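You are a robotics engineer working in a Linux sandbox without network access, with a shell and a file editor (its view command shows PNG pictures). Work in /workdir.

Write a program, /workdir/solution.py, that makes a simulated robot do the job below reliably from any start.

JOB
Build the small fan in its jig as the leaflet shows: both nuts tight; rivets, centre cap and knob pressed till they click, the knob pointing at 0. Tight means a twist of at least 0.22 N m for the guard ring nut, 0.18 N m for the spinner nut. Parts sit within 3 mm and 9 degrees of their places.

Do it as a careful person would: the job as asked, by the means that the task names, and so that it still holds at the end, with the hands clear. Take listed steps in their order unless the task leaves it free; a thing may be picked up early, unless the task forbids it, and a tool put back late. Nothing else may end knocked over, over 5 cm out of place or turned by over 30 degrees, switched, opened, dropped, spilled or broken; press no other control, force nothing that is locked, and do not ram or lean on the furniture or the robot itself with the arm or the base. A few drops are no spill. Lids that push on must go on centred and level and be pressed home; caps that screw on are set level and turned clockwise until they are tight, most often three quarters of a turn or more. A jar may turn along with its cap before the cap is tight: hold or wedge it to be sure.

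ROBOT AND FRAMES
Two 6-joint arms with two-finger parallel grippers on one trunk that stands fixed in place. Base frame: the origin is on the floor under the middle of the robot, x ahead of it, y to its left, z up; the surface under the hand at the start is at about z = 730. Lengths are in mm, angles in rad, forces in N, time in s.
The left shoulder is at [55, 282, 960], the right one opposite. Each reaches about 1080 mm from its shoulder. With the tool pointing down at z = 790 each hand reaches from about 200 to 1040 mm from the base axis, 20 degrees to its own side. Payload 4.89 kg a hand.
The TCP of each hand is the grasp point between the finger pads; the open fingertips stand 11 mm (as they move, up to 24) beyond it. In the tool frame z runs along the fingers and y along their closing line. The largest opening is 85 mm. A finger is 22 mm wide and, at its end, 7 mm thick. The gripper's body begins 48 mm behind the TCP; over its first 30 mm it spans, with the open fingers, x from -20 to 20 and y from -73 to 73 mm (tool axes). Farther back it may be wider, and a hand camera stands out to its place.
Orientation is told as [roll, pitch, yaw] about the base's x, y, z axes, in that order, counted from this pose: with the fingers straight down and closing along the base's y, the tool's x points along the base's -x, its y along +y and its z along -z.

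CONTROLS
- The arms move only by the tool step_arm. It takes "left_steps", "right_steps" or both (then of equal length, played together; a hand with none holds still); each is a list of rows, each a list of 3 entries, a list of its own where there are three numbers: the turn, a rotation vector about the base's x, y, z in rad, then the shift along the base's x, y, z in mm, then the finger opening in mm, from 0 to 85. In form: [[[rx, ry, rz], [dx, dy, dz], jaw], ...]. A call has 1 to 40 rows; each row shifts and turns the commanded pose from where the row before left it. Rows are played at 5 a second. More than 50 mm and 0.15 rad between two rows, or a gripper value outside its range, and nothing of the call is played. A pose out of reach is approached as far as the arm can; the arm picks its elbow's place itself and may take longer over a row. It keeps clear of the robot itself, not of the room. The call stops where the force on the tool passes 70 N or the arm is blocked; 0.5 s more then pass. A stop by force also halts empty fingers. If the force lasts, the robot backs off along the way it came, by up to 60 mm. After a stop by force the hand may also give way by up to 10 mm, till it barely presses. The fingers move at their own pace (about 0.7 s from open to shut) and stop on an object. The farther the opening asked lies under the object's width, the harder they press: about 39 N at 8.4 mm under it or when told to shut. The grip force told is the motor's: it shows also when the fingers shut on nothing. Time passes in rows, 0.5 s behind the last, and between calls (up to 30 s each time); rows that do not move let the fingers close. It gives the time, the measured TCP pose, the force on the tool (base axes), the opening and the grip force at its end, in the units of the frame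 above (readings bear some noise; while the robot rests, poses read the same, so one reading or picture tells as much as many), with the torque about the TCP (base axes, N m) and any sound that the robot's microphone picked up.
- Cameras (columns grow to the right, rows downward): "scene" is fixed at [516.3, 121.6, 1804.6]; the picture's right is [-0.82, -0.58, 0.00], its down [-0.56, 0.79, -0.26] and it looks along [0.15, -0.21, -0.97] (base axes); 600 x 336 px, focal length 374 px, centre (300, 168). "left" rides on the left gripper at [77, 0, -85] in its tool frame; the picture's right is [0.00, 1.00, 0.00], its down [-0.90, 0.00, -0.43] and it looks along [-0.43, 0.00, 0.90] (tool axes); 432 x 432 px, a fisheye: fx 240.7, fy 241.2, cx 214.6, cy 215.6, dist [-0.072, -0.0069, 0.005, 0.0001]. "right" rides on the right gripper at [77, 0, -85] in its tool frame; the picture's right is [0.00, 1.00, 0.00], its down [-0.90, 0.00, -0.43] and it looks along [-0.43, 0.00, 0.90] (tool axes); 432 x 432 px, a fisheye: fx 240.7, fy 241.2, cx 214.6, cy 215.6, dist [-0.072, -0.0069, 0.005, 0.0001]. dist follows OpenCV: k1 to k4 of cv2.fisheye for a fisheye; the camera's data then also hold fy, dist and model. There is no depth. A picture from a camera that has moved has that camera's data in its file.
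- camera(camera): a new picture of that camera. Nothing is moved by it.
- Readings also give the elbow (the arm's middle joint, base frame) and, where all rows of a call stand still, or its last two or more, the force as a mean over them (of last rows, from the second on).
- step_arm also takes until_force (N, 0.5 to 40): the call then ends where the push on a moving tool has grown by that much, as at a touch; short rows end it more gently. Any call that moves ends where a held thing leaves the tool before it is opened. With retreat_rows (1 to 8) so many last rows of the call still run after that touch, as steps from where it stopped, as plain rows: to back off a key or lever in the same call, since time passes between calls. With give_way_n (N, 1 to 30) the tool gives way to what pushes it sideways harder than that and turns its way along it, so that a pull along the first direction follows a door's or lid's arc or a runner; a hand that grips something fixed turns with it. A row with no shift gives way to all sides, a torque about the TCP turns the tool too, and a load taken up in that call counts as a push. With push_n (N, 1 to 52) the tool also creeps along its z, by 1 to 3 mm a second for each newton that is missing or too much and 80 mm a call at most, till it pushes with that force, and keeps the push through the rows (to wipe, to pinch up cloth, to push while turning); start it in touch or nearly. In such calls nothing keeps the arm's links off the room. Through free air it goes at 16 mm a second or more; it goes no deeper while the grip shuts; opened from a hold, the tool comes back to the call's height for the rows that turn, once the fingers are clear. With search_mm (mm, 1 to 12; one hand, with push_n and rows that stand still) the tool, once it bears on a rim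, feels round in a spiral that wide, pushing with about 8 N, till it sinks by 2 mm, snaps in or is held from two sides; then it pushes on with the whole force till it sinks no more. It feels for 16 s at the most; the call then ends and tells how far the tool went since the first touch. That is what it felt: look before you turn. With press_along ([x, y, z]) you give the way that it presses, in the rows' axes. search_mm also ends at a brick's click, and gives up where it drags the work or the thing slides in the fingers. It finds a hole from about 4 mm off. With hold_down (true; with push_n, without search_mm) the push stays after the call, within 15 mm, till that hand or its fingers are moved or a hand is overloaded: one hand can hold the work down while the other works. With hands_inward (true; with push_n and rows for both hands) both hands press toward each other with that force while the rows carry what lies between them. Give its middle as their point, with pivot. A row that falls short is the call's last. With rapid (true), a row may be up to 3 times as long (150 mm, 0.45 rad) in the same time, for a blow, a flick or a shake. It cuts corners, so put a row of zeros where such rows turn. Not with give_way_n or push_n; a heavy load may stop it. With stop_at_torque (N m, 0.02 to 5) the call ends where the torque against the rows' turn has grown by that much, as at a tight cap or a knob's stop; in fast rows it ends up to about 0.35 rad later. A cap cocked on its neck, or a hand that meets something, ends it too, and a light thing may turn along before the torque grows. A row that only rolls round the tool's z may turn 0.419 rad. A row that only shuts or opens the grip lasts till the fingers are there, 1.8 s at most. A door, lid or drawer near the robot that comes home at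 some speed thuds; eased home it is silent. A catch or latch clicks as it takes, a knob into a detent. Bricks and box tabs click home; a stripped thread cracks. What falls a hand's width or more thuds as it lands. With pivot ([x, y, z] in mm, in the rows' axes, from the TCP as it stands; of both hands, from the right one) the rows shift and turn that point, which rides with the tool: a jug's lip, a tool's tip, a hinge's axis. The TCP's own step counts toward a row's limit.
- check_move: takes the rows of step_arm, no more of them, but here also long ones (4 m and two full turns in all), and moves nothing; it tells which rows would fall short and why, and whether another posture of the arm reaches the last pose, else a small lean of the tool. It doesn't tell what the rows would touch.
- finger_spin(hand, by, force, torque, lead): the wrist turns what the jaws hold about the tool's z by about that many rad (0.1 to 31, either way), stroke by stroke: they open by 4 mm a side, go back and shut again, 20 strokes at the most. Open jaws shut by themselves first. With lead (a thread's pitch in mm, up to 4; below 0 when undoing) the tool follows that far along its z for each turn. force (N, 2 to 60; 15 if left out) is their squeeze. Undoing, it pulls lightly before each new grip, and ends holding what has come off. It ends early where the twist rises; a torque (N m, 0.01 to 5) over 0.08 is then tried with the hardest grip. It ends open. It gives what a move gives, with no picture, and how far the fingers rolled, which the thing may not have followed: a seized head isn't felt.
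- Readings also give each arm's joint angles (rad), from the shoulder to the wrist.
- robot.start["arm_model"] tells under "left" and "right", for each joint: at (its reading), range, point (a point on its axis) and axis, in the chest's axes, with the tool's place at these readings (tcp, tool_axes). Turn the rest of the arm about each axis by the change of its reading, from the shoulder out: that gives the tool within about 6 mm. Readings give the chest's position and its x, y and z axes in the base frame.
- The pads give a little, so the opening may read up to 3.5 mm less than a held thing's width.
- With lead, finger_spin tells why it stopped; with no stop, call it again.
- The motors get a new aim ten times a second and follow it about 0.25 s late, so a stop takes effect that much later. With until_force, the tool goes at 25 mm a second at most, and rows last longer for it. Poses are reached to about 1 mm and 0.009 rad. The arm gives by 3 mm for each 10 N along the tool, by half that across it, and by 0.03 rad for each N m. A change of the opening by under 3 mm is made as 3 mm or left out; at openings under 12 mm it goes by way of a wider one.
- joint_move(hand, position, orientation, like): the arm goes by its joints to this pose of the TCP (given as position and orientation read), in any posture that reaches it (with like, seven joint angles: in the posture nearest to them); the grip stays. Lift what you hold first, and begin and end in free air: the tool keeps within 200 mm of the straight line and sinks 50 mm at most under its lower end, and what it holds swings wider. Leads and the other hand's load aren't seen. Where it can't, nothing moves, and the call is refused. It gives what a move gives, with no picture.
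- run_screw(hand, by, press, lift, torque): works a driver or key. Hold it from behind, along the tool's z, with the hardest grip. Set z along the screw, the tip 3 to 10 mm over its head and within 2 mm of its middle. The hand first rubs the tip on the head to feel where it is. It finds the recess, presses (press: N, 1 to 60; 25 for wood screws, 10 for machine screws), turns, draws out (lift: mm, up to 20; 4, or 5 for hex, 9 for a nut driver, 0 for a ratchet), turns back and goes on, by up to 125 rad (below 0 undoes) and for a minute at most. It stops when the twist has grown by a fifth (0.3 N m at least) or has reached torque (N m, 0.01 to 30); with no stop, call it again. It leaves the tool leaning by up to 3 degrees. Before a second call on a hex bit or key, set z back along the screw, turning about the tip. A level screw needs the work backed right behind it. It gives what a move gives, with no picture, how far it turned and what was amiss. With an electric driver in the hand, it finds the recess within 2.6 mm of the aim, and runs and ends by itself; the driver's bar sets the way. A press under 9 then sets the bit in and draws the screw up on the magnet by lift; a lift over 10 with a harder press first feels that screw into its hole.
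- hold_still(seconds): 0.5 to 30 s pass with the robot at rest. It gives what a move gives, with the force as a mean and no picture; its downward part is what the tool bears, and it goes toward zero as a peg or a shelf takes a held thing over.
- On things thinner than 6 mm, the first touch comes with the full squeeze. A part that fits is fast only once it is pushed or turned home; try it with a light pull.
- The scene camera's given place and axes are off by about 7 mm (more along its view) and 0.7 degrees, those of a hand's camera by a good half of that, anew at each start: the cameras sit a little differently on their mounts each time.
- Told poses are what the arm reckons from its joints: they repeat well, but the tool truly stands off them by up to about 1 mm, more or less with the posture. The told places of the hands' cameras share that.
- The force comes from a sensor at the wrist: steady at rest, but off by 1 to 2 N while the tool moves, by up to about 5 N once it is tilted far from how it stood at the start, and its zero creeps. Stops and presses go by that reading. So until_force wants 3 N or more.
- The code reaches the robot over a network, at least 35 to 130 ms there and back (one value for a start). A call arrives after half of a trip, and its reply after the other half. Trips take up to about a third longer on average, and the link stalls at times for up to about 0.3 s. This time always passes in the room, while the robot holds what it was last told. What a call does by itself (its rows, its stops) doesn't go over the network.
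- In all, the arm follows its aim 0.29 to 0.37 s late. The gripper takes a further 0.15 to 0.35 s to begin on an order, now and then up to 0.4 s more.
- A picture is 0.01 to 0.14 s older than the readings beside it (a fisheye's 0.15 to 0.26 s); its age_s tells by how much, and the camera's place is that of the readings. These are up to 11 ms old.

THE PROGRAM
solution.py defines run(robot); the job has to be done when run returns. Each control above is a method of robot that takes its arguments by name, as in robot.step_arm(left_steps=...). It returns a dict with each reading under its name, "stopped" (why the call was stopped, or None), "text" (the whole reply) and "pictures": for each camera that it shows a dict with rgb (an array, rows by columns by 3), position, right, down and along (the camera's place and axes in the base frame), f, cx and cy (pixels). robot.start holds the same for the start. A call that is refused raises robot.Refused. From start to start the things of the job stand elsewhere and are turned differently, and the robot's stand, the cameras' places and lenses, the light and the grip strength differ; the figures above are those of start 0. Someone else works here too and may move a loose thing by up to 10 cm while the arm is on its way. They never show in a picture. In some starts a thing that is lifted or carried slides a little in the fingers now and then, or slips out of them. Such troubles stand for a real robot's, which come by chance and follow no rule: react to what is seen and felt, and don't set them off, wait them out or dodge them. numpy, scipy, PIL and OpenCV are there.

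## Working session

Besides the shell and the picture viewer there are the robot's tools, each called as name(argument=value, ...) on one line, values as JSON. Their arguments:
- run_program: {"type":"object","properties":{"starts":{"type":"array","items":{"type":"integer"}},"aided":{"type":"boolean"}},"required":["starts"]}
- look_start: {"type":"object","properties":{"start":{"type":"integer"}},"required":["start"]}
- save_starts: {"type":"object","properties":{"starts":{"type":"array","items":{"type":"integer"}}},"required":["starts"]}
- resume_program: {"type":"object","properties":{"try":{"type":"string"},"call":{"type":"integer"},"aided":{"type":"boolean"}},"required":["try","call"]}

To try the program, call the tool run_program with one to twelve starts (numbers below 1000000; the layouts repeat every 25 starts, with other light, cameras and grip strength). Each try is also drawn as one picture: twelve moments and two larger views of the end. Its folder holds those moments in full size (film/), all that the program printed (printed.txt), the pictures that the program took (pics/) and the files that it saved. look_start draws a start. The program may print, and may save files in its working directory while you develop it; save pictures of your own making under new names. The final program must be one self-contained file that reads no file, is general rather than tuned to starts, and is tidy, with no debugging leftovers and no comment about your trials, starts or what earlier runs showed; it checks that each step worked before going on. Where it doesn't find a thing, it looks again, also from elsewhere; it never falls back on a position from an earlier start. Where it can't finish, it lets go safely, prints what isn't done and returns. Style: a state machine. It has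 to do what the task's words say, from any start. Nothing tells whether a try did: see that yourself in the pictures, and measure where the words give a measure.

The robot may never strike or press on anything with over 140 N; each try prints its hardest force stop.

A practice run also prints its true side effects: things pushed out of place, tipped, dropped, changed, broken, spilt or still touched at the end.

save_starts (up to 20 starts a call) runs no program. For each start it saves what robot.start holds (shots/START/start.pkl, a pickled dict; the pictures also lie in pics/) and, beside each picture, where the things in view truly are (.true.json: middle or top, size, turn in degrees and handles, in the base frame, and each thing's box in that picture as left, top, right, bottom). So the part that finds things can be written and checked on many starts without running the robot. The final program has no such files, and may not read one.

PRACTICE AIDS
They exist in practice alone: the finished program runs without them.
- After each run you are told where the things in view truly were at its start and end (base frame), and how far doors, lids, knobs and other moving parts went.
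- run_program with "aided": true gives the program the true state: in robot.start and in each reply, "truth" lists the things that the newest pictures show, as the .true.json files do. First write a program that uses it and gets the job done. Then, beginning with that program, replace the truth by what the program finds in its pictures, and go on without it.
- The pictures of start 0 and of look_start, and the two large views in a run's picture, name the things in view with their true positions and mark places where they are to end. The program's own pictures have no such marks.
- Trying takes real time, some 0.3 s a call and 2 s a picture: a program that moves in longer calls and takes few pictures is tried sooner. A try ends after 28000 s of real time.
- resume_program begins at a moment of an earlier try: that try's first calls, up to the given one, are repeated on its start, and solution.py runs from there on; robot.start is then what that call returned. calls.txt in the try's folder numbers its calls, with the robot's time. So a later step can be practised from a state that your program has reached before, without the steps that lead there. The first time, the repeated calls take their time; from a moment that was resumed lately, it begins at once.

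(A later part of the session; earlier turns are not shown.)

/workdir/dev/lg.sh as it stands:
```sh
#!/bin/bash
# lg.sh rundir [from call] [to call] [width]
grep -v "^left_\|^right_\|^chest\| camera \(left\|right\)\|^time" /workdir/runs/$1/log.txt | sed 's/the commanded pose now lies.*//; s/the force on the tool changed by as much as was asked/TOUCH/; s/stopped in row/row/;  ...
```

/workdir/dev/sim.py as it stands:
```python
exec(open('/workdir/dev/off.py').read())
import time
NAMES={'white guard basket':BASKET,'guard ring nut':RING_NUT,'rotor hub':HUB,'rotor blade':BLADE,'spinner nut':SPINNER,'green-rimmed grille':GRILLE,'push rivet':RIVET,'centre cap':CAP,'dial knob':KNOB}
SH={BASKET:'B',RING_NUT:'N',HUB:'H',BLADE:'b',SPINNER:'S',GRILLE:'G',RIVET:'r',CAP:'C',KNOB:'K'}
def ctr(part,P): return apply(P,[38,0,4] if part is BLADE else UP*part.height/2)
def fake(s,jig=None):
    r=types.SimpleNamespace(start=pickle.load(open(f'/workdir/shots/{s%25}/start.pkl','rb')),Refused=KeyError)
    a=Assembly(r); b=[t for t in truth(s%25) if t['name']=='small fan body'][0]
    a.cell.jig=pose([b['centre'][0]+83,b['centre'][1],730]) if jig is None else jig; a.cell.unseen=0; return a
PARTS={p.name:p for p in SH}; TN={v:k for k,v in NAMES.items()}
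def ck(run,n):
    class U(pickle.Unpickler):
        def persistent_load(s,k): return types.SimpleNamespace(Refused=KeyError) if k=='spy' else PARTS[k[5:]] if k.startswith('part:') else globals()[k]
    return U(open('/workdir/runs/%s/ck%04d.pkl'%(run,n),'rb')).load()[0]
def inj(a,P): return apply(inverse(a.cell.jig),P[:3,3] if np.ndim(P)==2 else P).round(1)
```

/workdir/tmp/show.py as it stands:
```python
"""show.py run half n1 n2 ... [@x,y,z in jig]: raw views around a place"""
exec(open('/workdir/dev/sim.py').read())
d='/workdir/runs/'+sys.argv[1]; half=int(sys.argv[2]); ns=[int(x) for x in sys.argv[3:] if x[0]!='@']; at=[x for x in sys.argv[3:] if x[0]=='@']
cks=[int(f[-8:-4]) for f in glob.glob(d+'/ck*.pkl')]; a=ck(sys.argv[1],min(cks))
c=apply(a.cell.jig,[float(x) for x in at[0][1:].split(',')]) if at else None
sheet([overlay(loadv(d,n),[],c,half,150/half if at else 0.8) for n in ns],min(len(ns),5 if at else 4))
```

```bash
cd /workdir; ./dev/lg.sh 030_start404 306 345 200 | grep -v "^STATE\|off aim"; python3 tmp/show.py 030_start404 70 $(ls runs/030_start404/v0{27[0-9],28[0-9],30[0-9],31[0-9],32[0-9],34[0-9]}.pkl 2>/dev/null| sed 's/.*v0//; s/.pkl//' | tr '\n' ' ' | cut -d' ' -f1,3,4,7-13) @0,0,110
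```

```text
#306 t804 L  17r d[10.8, -220.1, 90.0] j0 -> 798.1,-47.6,896.7 o 0.002,-0.019,-2.082 F -6.8,-10.4,4.5 T -0.22,0.23,0.13 w 3.2/36 
FIT in_hand [307] share 0.84 [-0.03, 0.12, -0.19, -0.0, 0.0, 0.0]
FIT follow_fan [307] share 0.44 [1.1, 1.49, -0.32, 0.0, 0.0, 0.01]
FIT follow_fan [307] share 0.45 [-0.01, 0.08, -0.14, 0.0, 0.0, 0.0]
FIT follow_seat [307] share 0.13 [1.15, 0.75, -0.03, -0.0, 0.0, 0.03]
HELD blade@[-27.7, -52.5, 137.6] t1 err[0.7, -0.9, -0.6] truetilt 5 dyaw -0 vs plan [0.36, -0.08, 0.14, 0.0, -0.0, -0.0]
#308 t806 L  4r d[4.2, 7.4, -7.7] j0 -> 799.4,-45,892.5 o 0.005,-0.007,-2.077 F -14.4,-21.1,11.3 T -0.33,0.28,0.12 w 3.2/36 
#309 t807 L  5r d[2.9, 4.8, -3.5] j0 -> 805.3,-35.6,886.1 o 0.007,0.012,-2.078 F -6.7,-12.5,5.3 T -0.18,0.13,0.01 w 2.8/36 
#310 t809 L  5r d[-3.0, -4.6, 2.9] j0 -> 804.8,-35.7,886.3 o 0,0.017,-2.075 F -1.6,-4.2,2.1 T -0.02,0.09,-0.01 w 2.8/36 
#311 t811 L  5r d[-2.5, -4.5, 2.7] j0 -> 803.9,-37.3,890.4 o 0.002,0.018,-2.072 F 3.1,3,3.2 T -0.03,0.02,0.03 w 2.8/36 
#312 t812 L  5r d[-1.6, -2.9, -1.4] j0 -> 802.6,-39.7,889.9 o 0.003,0.009,-2.073 F 4,3.5,3.8 T -0.12,0.13,0.04 w 2.8/36 
#313 t814 L  14r d[0.0, 0.0, -20.0] j0 {'until_force': 4.0}-> 802.5,-40.1,889.6 o 0.003,0.011,-2.073 F 1.7,2.3,-0.2 T -0.02,0,-0.02 w 3.2/36 row 4: TOUCH; 
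#314 t820 L  7r d[0.0, 0.0, 0.0] j0 {'push_n': 6.0, 'press_along': [0, 0, -1], 'search_mm': 2.0}-> 803.8,-38.6,879.3 o -0.003,-0.038,-2.112 F 1,0.4,0.5 T 0.04,0.03,-0.01 w 3.2/35 the left tool went si
#315 t821 L  1r d[0.0, 0.0, 0.0] j11 -> 803.8,-38.6,879.3 o -0.003,-0.038,-2.113 F 0.4,-0.5,-0.3 T 0.06,0.05,0.01 w 10.8/0 
#316 t823 L  7r d[0.0, 0.0, 26.0] j11 -> 803.6,-38.9,905.3 o -0.003,-0.038,-2.113 F 0.4,-0.4,-0.7 T 0.05,0.06,-0.01 w 10.8/0 
#317 t828 L  24r d[18.0, -16.8, 18.0] j11 -> 822,-55.4,923.4 o 0,0.002,0 F 0.8,-0.4,-0.6 T 0.03,0.09,0 w 10.8/0 
#318 t830 L  1r d[0.0, 0.0, 0.0] j85 -> 822,-55.4,923.4 o 0,0.002,0 F 0.6,-0.4,-0.6 T 0.04,0.07,0 w 85.2/0 
#320 t833 L  9r d[2.5, 100.4, 0.0] j85 -> 824.1,44.8,922.9 o 0,0.002,0 F 0.2,-0.8,-0.7 T 0.11,0,0.01 w 85.2/0 
FIT follow_fan [319, 321] share 0.10 [1.16, 4.49, 0.12, 0.0, -0.0, 0.0]
FIT follow_fan [319, 321] share 0.43 [7.24, 4.76, -0.34, -0.0, -0.0, -0.01]
FIT inspect [319, 321] share 0.22 [0.3, 0.8, 2.92, -0.03, 0.01, 0.0]
FIT inspect [319, 321] share 0.20 [0.08, 1.12, 2.82, -0.01, 0.02, 0.03]
SETBACK inspect 321 it cannot be seen in its seat
#322 t834 L  4r d[0.0, 0.0, 0.0] j85 -> 824.1,44.7,922.9 o 0,0.002,0 F 0.2,-0.9,-0.6 T 0.12,0.01,0.01 w 85.2/0 
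#323 t835 L  1r d[0.0, 0.0, 0.0] j85 -> 824.1,44.7,922.9 o 0,0.002,0 F 0.3,-0.7,-0.4 T 0.1,0.02,0.01 w 85.2/0 
#324 t838 L  7r d[0.0, 0.0, 26.0] j85 -> 824.3,45,949.4 o 0,0.002,0 F 0.3,-0.6,-1.1 T 0.07,0.04,0 w 85.2/0 
#325 t844 L  30r d[-354.3, 566.7, 110.8] j85 -> 469.9,611.5,1060.1 o -0.002,0.002,0 F 0.6,-0.6,-0.1 T 0.09,0.05,0.01 w 85.2/0 
#326 t849 R  21r d[291.8, 230.3, -151.2] j11 -> 811.6,-108.1,908.9 o 0.002,0.302,0.003 F -1,0.2,0.9 T -0.01,-0.21,0.04 w 10.8/0 
#327 t851 R  1r d[0.0, 0.0, 0.0] j85 -> 811.6,-108.1,908.9 o 0.002,0.3,0.002 F -0.8,0.3,0.9 T -0.03,-0.18,0.04 w 85.2/0 
#329 t853 R  9r d[-3.2, 84.0, -20.2] j85 -> 808.3,-23.7,889 o 0.005,0.15,0.003 F -0.9,-0.6,1.5 T 0.07,-0.13,0.01 w 85.2/0 
FIT examine [328, 330] share 0.64 [-2.19, 1.43, 2.65, 0.12, 0.23, -0.06]
FIT examine [328, 330] share 0.48 [-7.73, 4.52, 0.8, 0.05, 0.18, 0.05]
#331 t860 R  20r d[-20.2, -48.0, 4.7] j85 -> 788.6,-72.2,893.2 o -0.004,0,-1.555 F -0.2,-0.6,1.1 T 0.08,-0.01,0.01 w 85.2/0 
#333 t863 R  14r d[8.1, 4.7, 0.1] j85 -> 796.8,-67.5,893.3 o -0.002,0,-0.56 F -0.6,-0.2,1.5 T -0.01,-0.07,0.02 w 85.2/0 
EXAM choose_grasp 0.73  n 334 blade@[-26.2, -42.5, 115.0] t15 err[0.2, -0.9, 0.9] truetilt 20 dyaw 1
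PLAN right cost 0.36 w 3 open 17 pick 15/-136 put 0/-138 seat tilt 0 [4.0, -2.0, 108.0]
#335 t885 R  1r d[0.0, 0.0, 0.0] j17 -> 796.7,-67.5,893.4 o -0.002,0,-0.56 F -0.6,-0.2,1.5 T -0.01,-0.08,0.02 w 17.2/0 
#336 t890 R  21r d[15.3, 22.3, 3.1] j17 -> 811.4,-45.1,896.5 o -0.257,-0.014,-2.133 F -0.3,0,0.7 T -0.01,-0.08,0.01 w 17.2/0 
FIT close_in [337] share 0.29 [-0.13, -1.18, -0.12, -0.0, 0.0, -0.01]
FIT close_in [337] share 0.38 [2.1, -2.92, -0.13, -0.0, 0.0, -0.01]
#338 t892 R  3r d[-0.1, -1.5, -9.7] j17 -> 811.4,-47,886.8 o -0.257,-0.014,-2.142 F -0.4,0.5,0.5 T -0.07,-0.08,0.02 w 17.2/0 
#339 t894 R  8r d[-2.9, 2.1, -13.6] j17 {'until_force': 5.0}-> 809.2,-44,873.2 o -0.257,-0.014,-2.142 F -0.6,0.2,0.6 T -0.04,-0.13,0 w 17.2/0 
#340 t896 R  1r d[0.0, 0.0, 0.0] j0 -> 808.4,-43.4,873.7 o -0.258,-0.016,-2.145 F -2.6,1.6,1.9 T -0.06,-0.05,-0.07 w 3.2/36 
#341 t897 R  8r d[0.0, 0.0, 32.0] j0 -> 808.9,-44.9,890.1 o -0.255,-0.014,-2.142 F -0.7,-0.2,0.7 T 0,-0.13,-0.02 w 0/31 row 5: the held thing left the tool; the commanded pose is now the measured one
SETBACK pick 341 the right hand was held up: row 5: the held thing left the tool; the commanded pose is now the measured one
#342 t898 R  4r d[0.0, 0.0, 0.0] j0 -> 809,-44.8,890 o -0.256,-0.014,-2.142 F -0.6,0,0.5 T -0.01,-0.1,-0.02 w 0/31 
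#343 t899 R  1r d[0.0, 0.0, 0.0] j0 -> 809,-44.8,890 o -0.256,-0.014,-2.142 F -0.6,-0.1,0.6 T -0.01,-0.1,-0.01 w 0/31 
#344 t901 R  7r d[0.0, 0.0, 26.0] j0 -> 809,-44.7,916.1 o -0.256,-0.014,-2.142 F -0.9,-0.3,0.2 T 0.05,-0.13,-0.04 w 0/31 
#345 t907 R  25r d[2.8, 30.5, -12.1] j0 -> 811.3,-14,904.3 o 0,0.152,0 F -1,0.2,1.3 T -0.07,-0.18,0.03 w 0/31 
```

View /workdir/tmp/m.png

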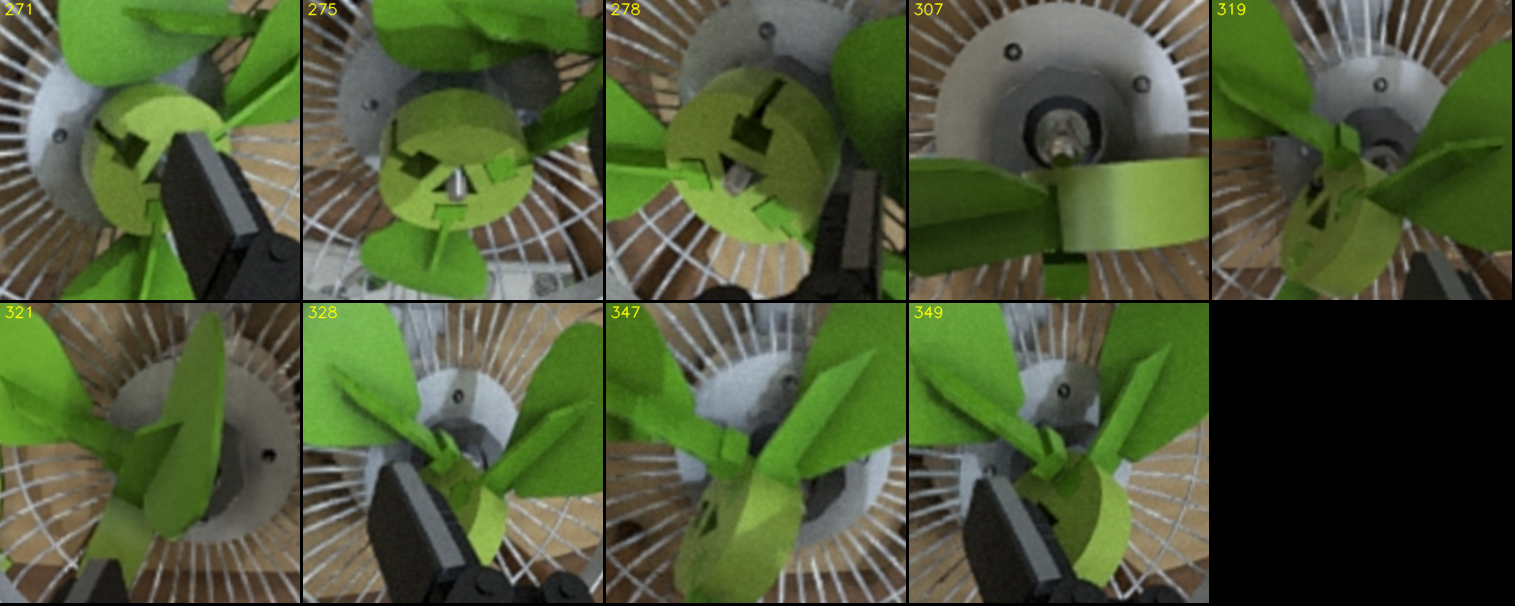

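```bash
cd /workdir; ./dev/lg.sh 030_start408 238 262 190 | grep -v "^STATE\|off aim"; python3 tmp/show.py 030_start408 45 236 241 247 254 256 @-65,155,20; grep -h "FIT follow_seat" runs/029*/log.txt | awk '{print $5}' | sort -n | tr '\n' ' '
```

```text
#239 t562 L  1r d[0.0, 0.0, 0.0] j56 -> 637,54.6,836.3 o 0,-0.303,-0.691 F -0.6,0.4,0.1 T -0.05,-0.09,-0.01 w 56.4/0 
#240 t566 L  16r d[14.9, -14.8, -41.4] j56 -> 651.8,39.7,795 o -0.024,-0.66,-0.597 F -1.8,0.9,0.2 T -0.11,-0.19,0.03 w 56.4/0 
FIT close_in [241] share 0.67 [0.75, 0.34, -0.18, -0.0, -0.02, 0.0]
FIT close_in [241] share 0.67 [0.76, 0.34, -0.18, -0.0, -0.02, 0.0]
#242 t568 L  4r d[0.4, 0.1, -10.4] j56 -> 652.6,40,784.8 o -0.023,-0.675,-0.597 F -2.1,0.9,0.1 T -0.1,-0.24,0.03 w 56.4/0 
#243 t570 L  8r d[-0.2, -0.2, -14.1] j56 {'until_force': 5.0}-> 651.5,39.8,771 o -0.023,-0.675,-0.597 F -1.5,0.6,0.3 T -0.06,-0.16,0.05 w 56.4/0 
#244 t572 L  1r d[0.0, 0.0, 0.0] j0 -> 651.7,39.9,771.2 o -0.023,-0.675,-0.599 F -1.8,0.5,0.3 T -0.06,-0.2,0.04 w 41.7/39 
#245 t574 L  8r d[0.0, 0.0, 32.0] j0 -> 652.1,39.8,802.4 o -0.021,-0.677,-0.599 F -1.8,0.7,-0.6 T -0.12,-0.25,0.01 w 41.7/39 
#246 t579 L  22r d[24.9, 29.0, -13.1] j0 -> 676.7,68.6,789.8 o 0.003,0.628,0.267 F 0.2,-1,-1.3 T 0.07,0.05,-0.09 w 41.7/39 
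FIT in_hand [247] share 0.30 [1.33, 0.82, -1.03, 0.02, 0.01, 0.03]
#248 t581 L  3r d[-1.3, -0.7, -3.1] j0 -> 675.8,67.8,786.5 o -0.023,0.628,0.213 F 0.2,-0.7,-1.2 T 0.07,0.05,-0.08 w 41.7/39 
#249 t584 L  12r d[0.0, 0.0, -17.5] j0 {'until_force': 4.0}-> 675.5,68.2,770.9 o -0.023,0.628,0.213 F 0.4,-1,-0.6 T 0.07,0.05,-0.07 w 41.7/38 row 12: TOUCH; 
#250 t586 L  1r d[0.0, 0.0, 0.0] j50 -> 675.5,68.2,771 o -0.023,0.628,0.213 F 0.4,-1.1,-0.9 T 0.09,0.07,-0.09 w 50.3/0 
#251 t588 L  7r d[0.0, 0.0, 26.0] j50 -> 675.8,68.2,796.9 o -0.023,0.628,0.213 F 0.3,-0.9,-1.8 T 0.06,0.12,-0.1 w 50.3/0 
#252 t590 L  9r d[8.0, 41.2, 27.5] j50 -> 684.1,109.3,824.2 o -0.003,0.3,0.002 F 0,-0.4,0.3 T 0.03,-0.04,-0.04 w 50/0 
#253 t592 L  1r d[0.0, 0.0, 0.0] j85 -> 684.1,109.3,824.2 o -0.003,0.3,0.002 F 0.3,-0.2,0.2 T 0.01,0,-0.03 w 85.2/0 
#255 t595 L  11r d[-10.5, -90.0, 71.3] j85 -> 673.5,19.2,895.6 o -0.002,0.3,0.002 F 0.1,-0.3,0.3 T 0.02,-0.03,-0.01 w 85.2/0 
#257 t601 L  19r d[-28.8, 39.9, -92.6] j85 -> 644.6,58.9,802.9 o 0.002,-0.304,-1.653 F -0.5,0.1,0.4 T 0,-0.08,0.01 w 85.2/0 
#259 t605 L  14r d[-2.6, -1.1, 0.0] j85 -> 641.5,57.8,802.8 o 0.002,-0.3,-0.651 F -1.4,0.3,0.3 T -0.05,-0.2,0.01 w 85.2/0 
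EXAM choose_grasp 0.79 T n 260 spinner nut@[-74.4, 166.6, 20.5] t180 err[-0.0, -1.3, 1.3] truetilt 180 dyaw 0
PLAN left cost 3.23 w 42 open 56 pick 25/1 put 49/19 board tilt 106 [-47.0, 176.0, 30.0]
#261 t612 L  1r d[0.0, 0.0, 0.0] j56 -> 641.5,57.7,802.9 o 0.002,-0.3,-0.651 F -1.4,0.4,0.4 T -0.06,-0.18,0.01 w 55.9/0 
#262 t615 L  10r d[-4.8, 2.1, -6.6] j56 -> 636.6,60.2,796.2 o -0.007,-0.442,-0.333 F -1,0.8,0.8 T -0.11,-0.08,-0.03 w 55.9/0 
FIT close_in [263] share 0.67 [0.67, 0.37, -0.44, 0.01, 0.01, -0.0]
FIT close_in [263] share 0.67 [0.67, 0.37, -0.44, 0.01, 0.01, -0.0]
0.68 0.70 0.71 0.71 0.71 0.72 0.74 0.74 0.74 0.74 0.75 0.75 0.75 0.75 0.76 0.76 0.77 0.78 0.78 0.79 0.80 0.80 0.83 0.84 0.84 0.85 0.85 0.88 0.89 0.89 0.90 0.90 0.90 0.93 0.93 0.98 1.00 1.00 1.00 1.00 1.00 1.00 1.00 1.00 1.00 1.00 1.00 1.00 1.00 1.00 1.00 1.00 1.00 1.00 1.00 1.00 1.00 1.00 1.00 1.00 1.00 
```

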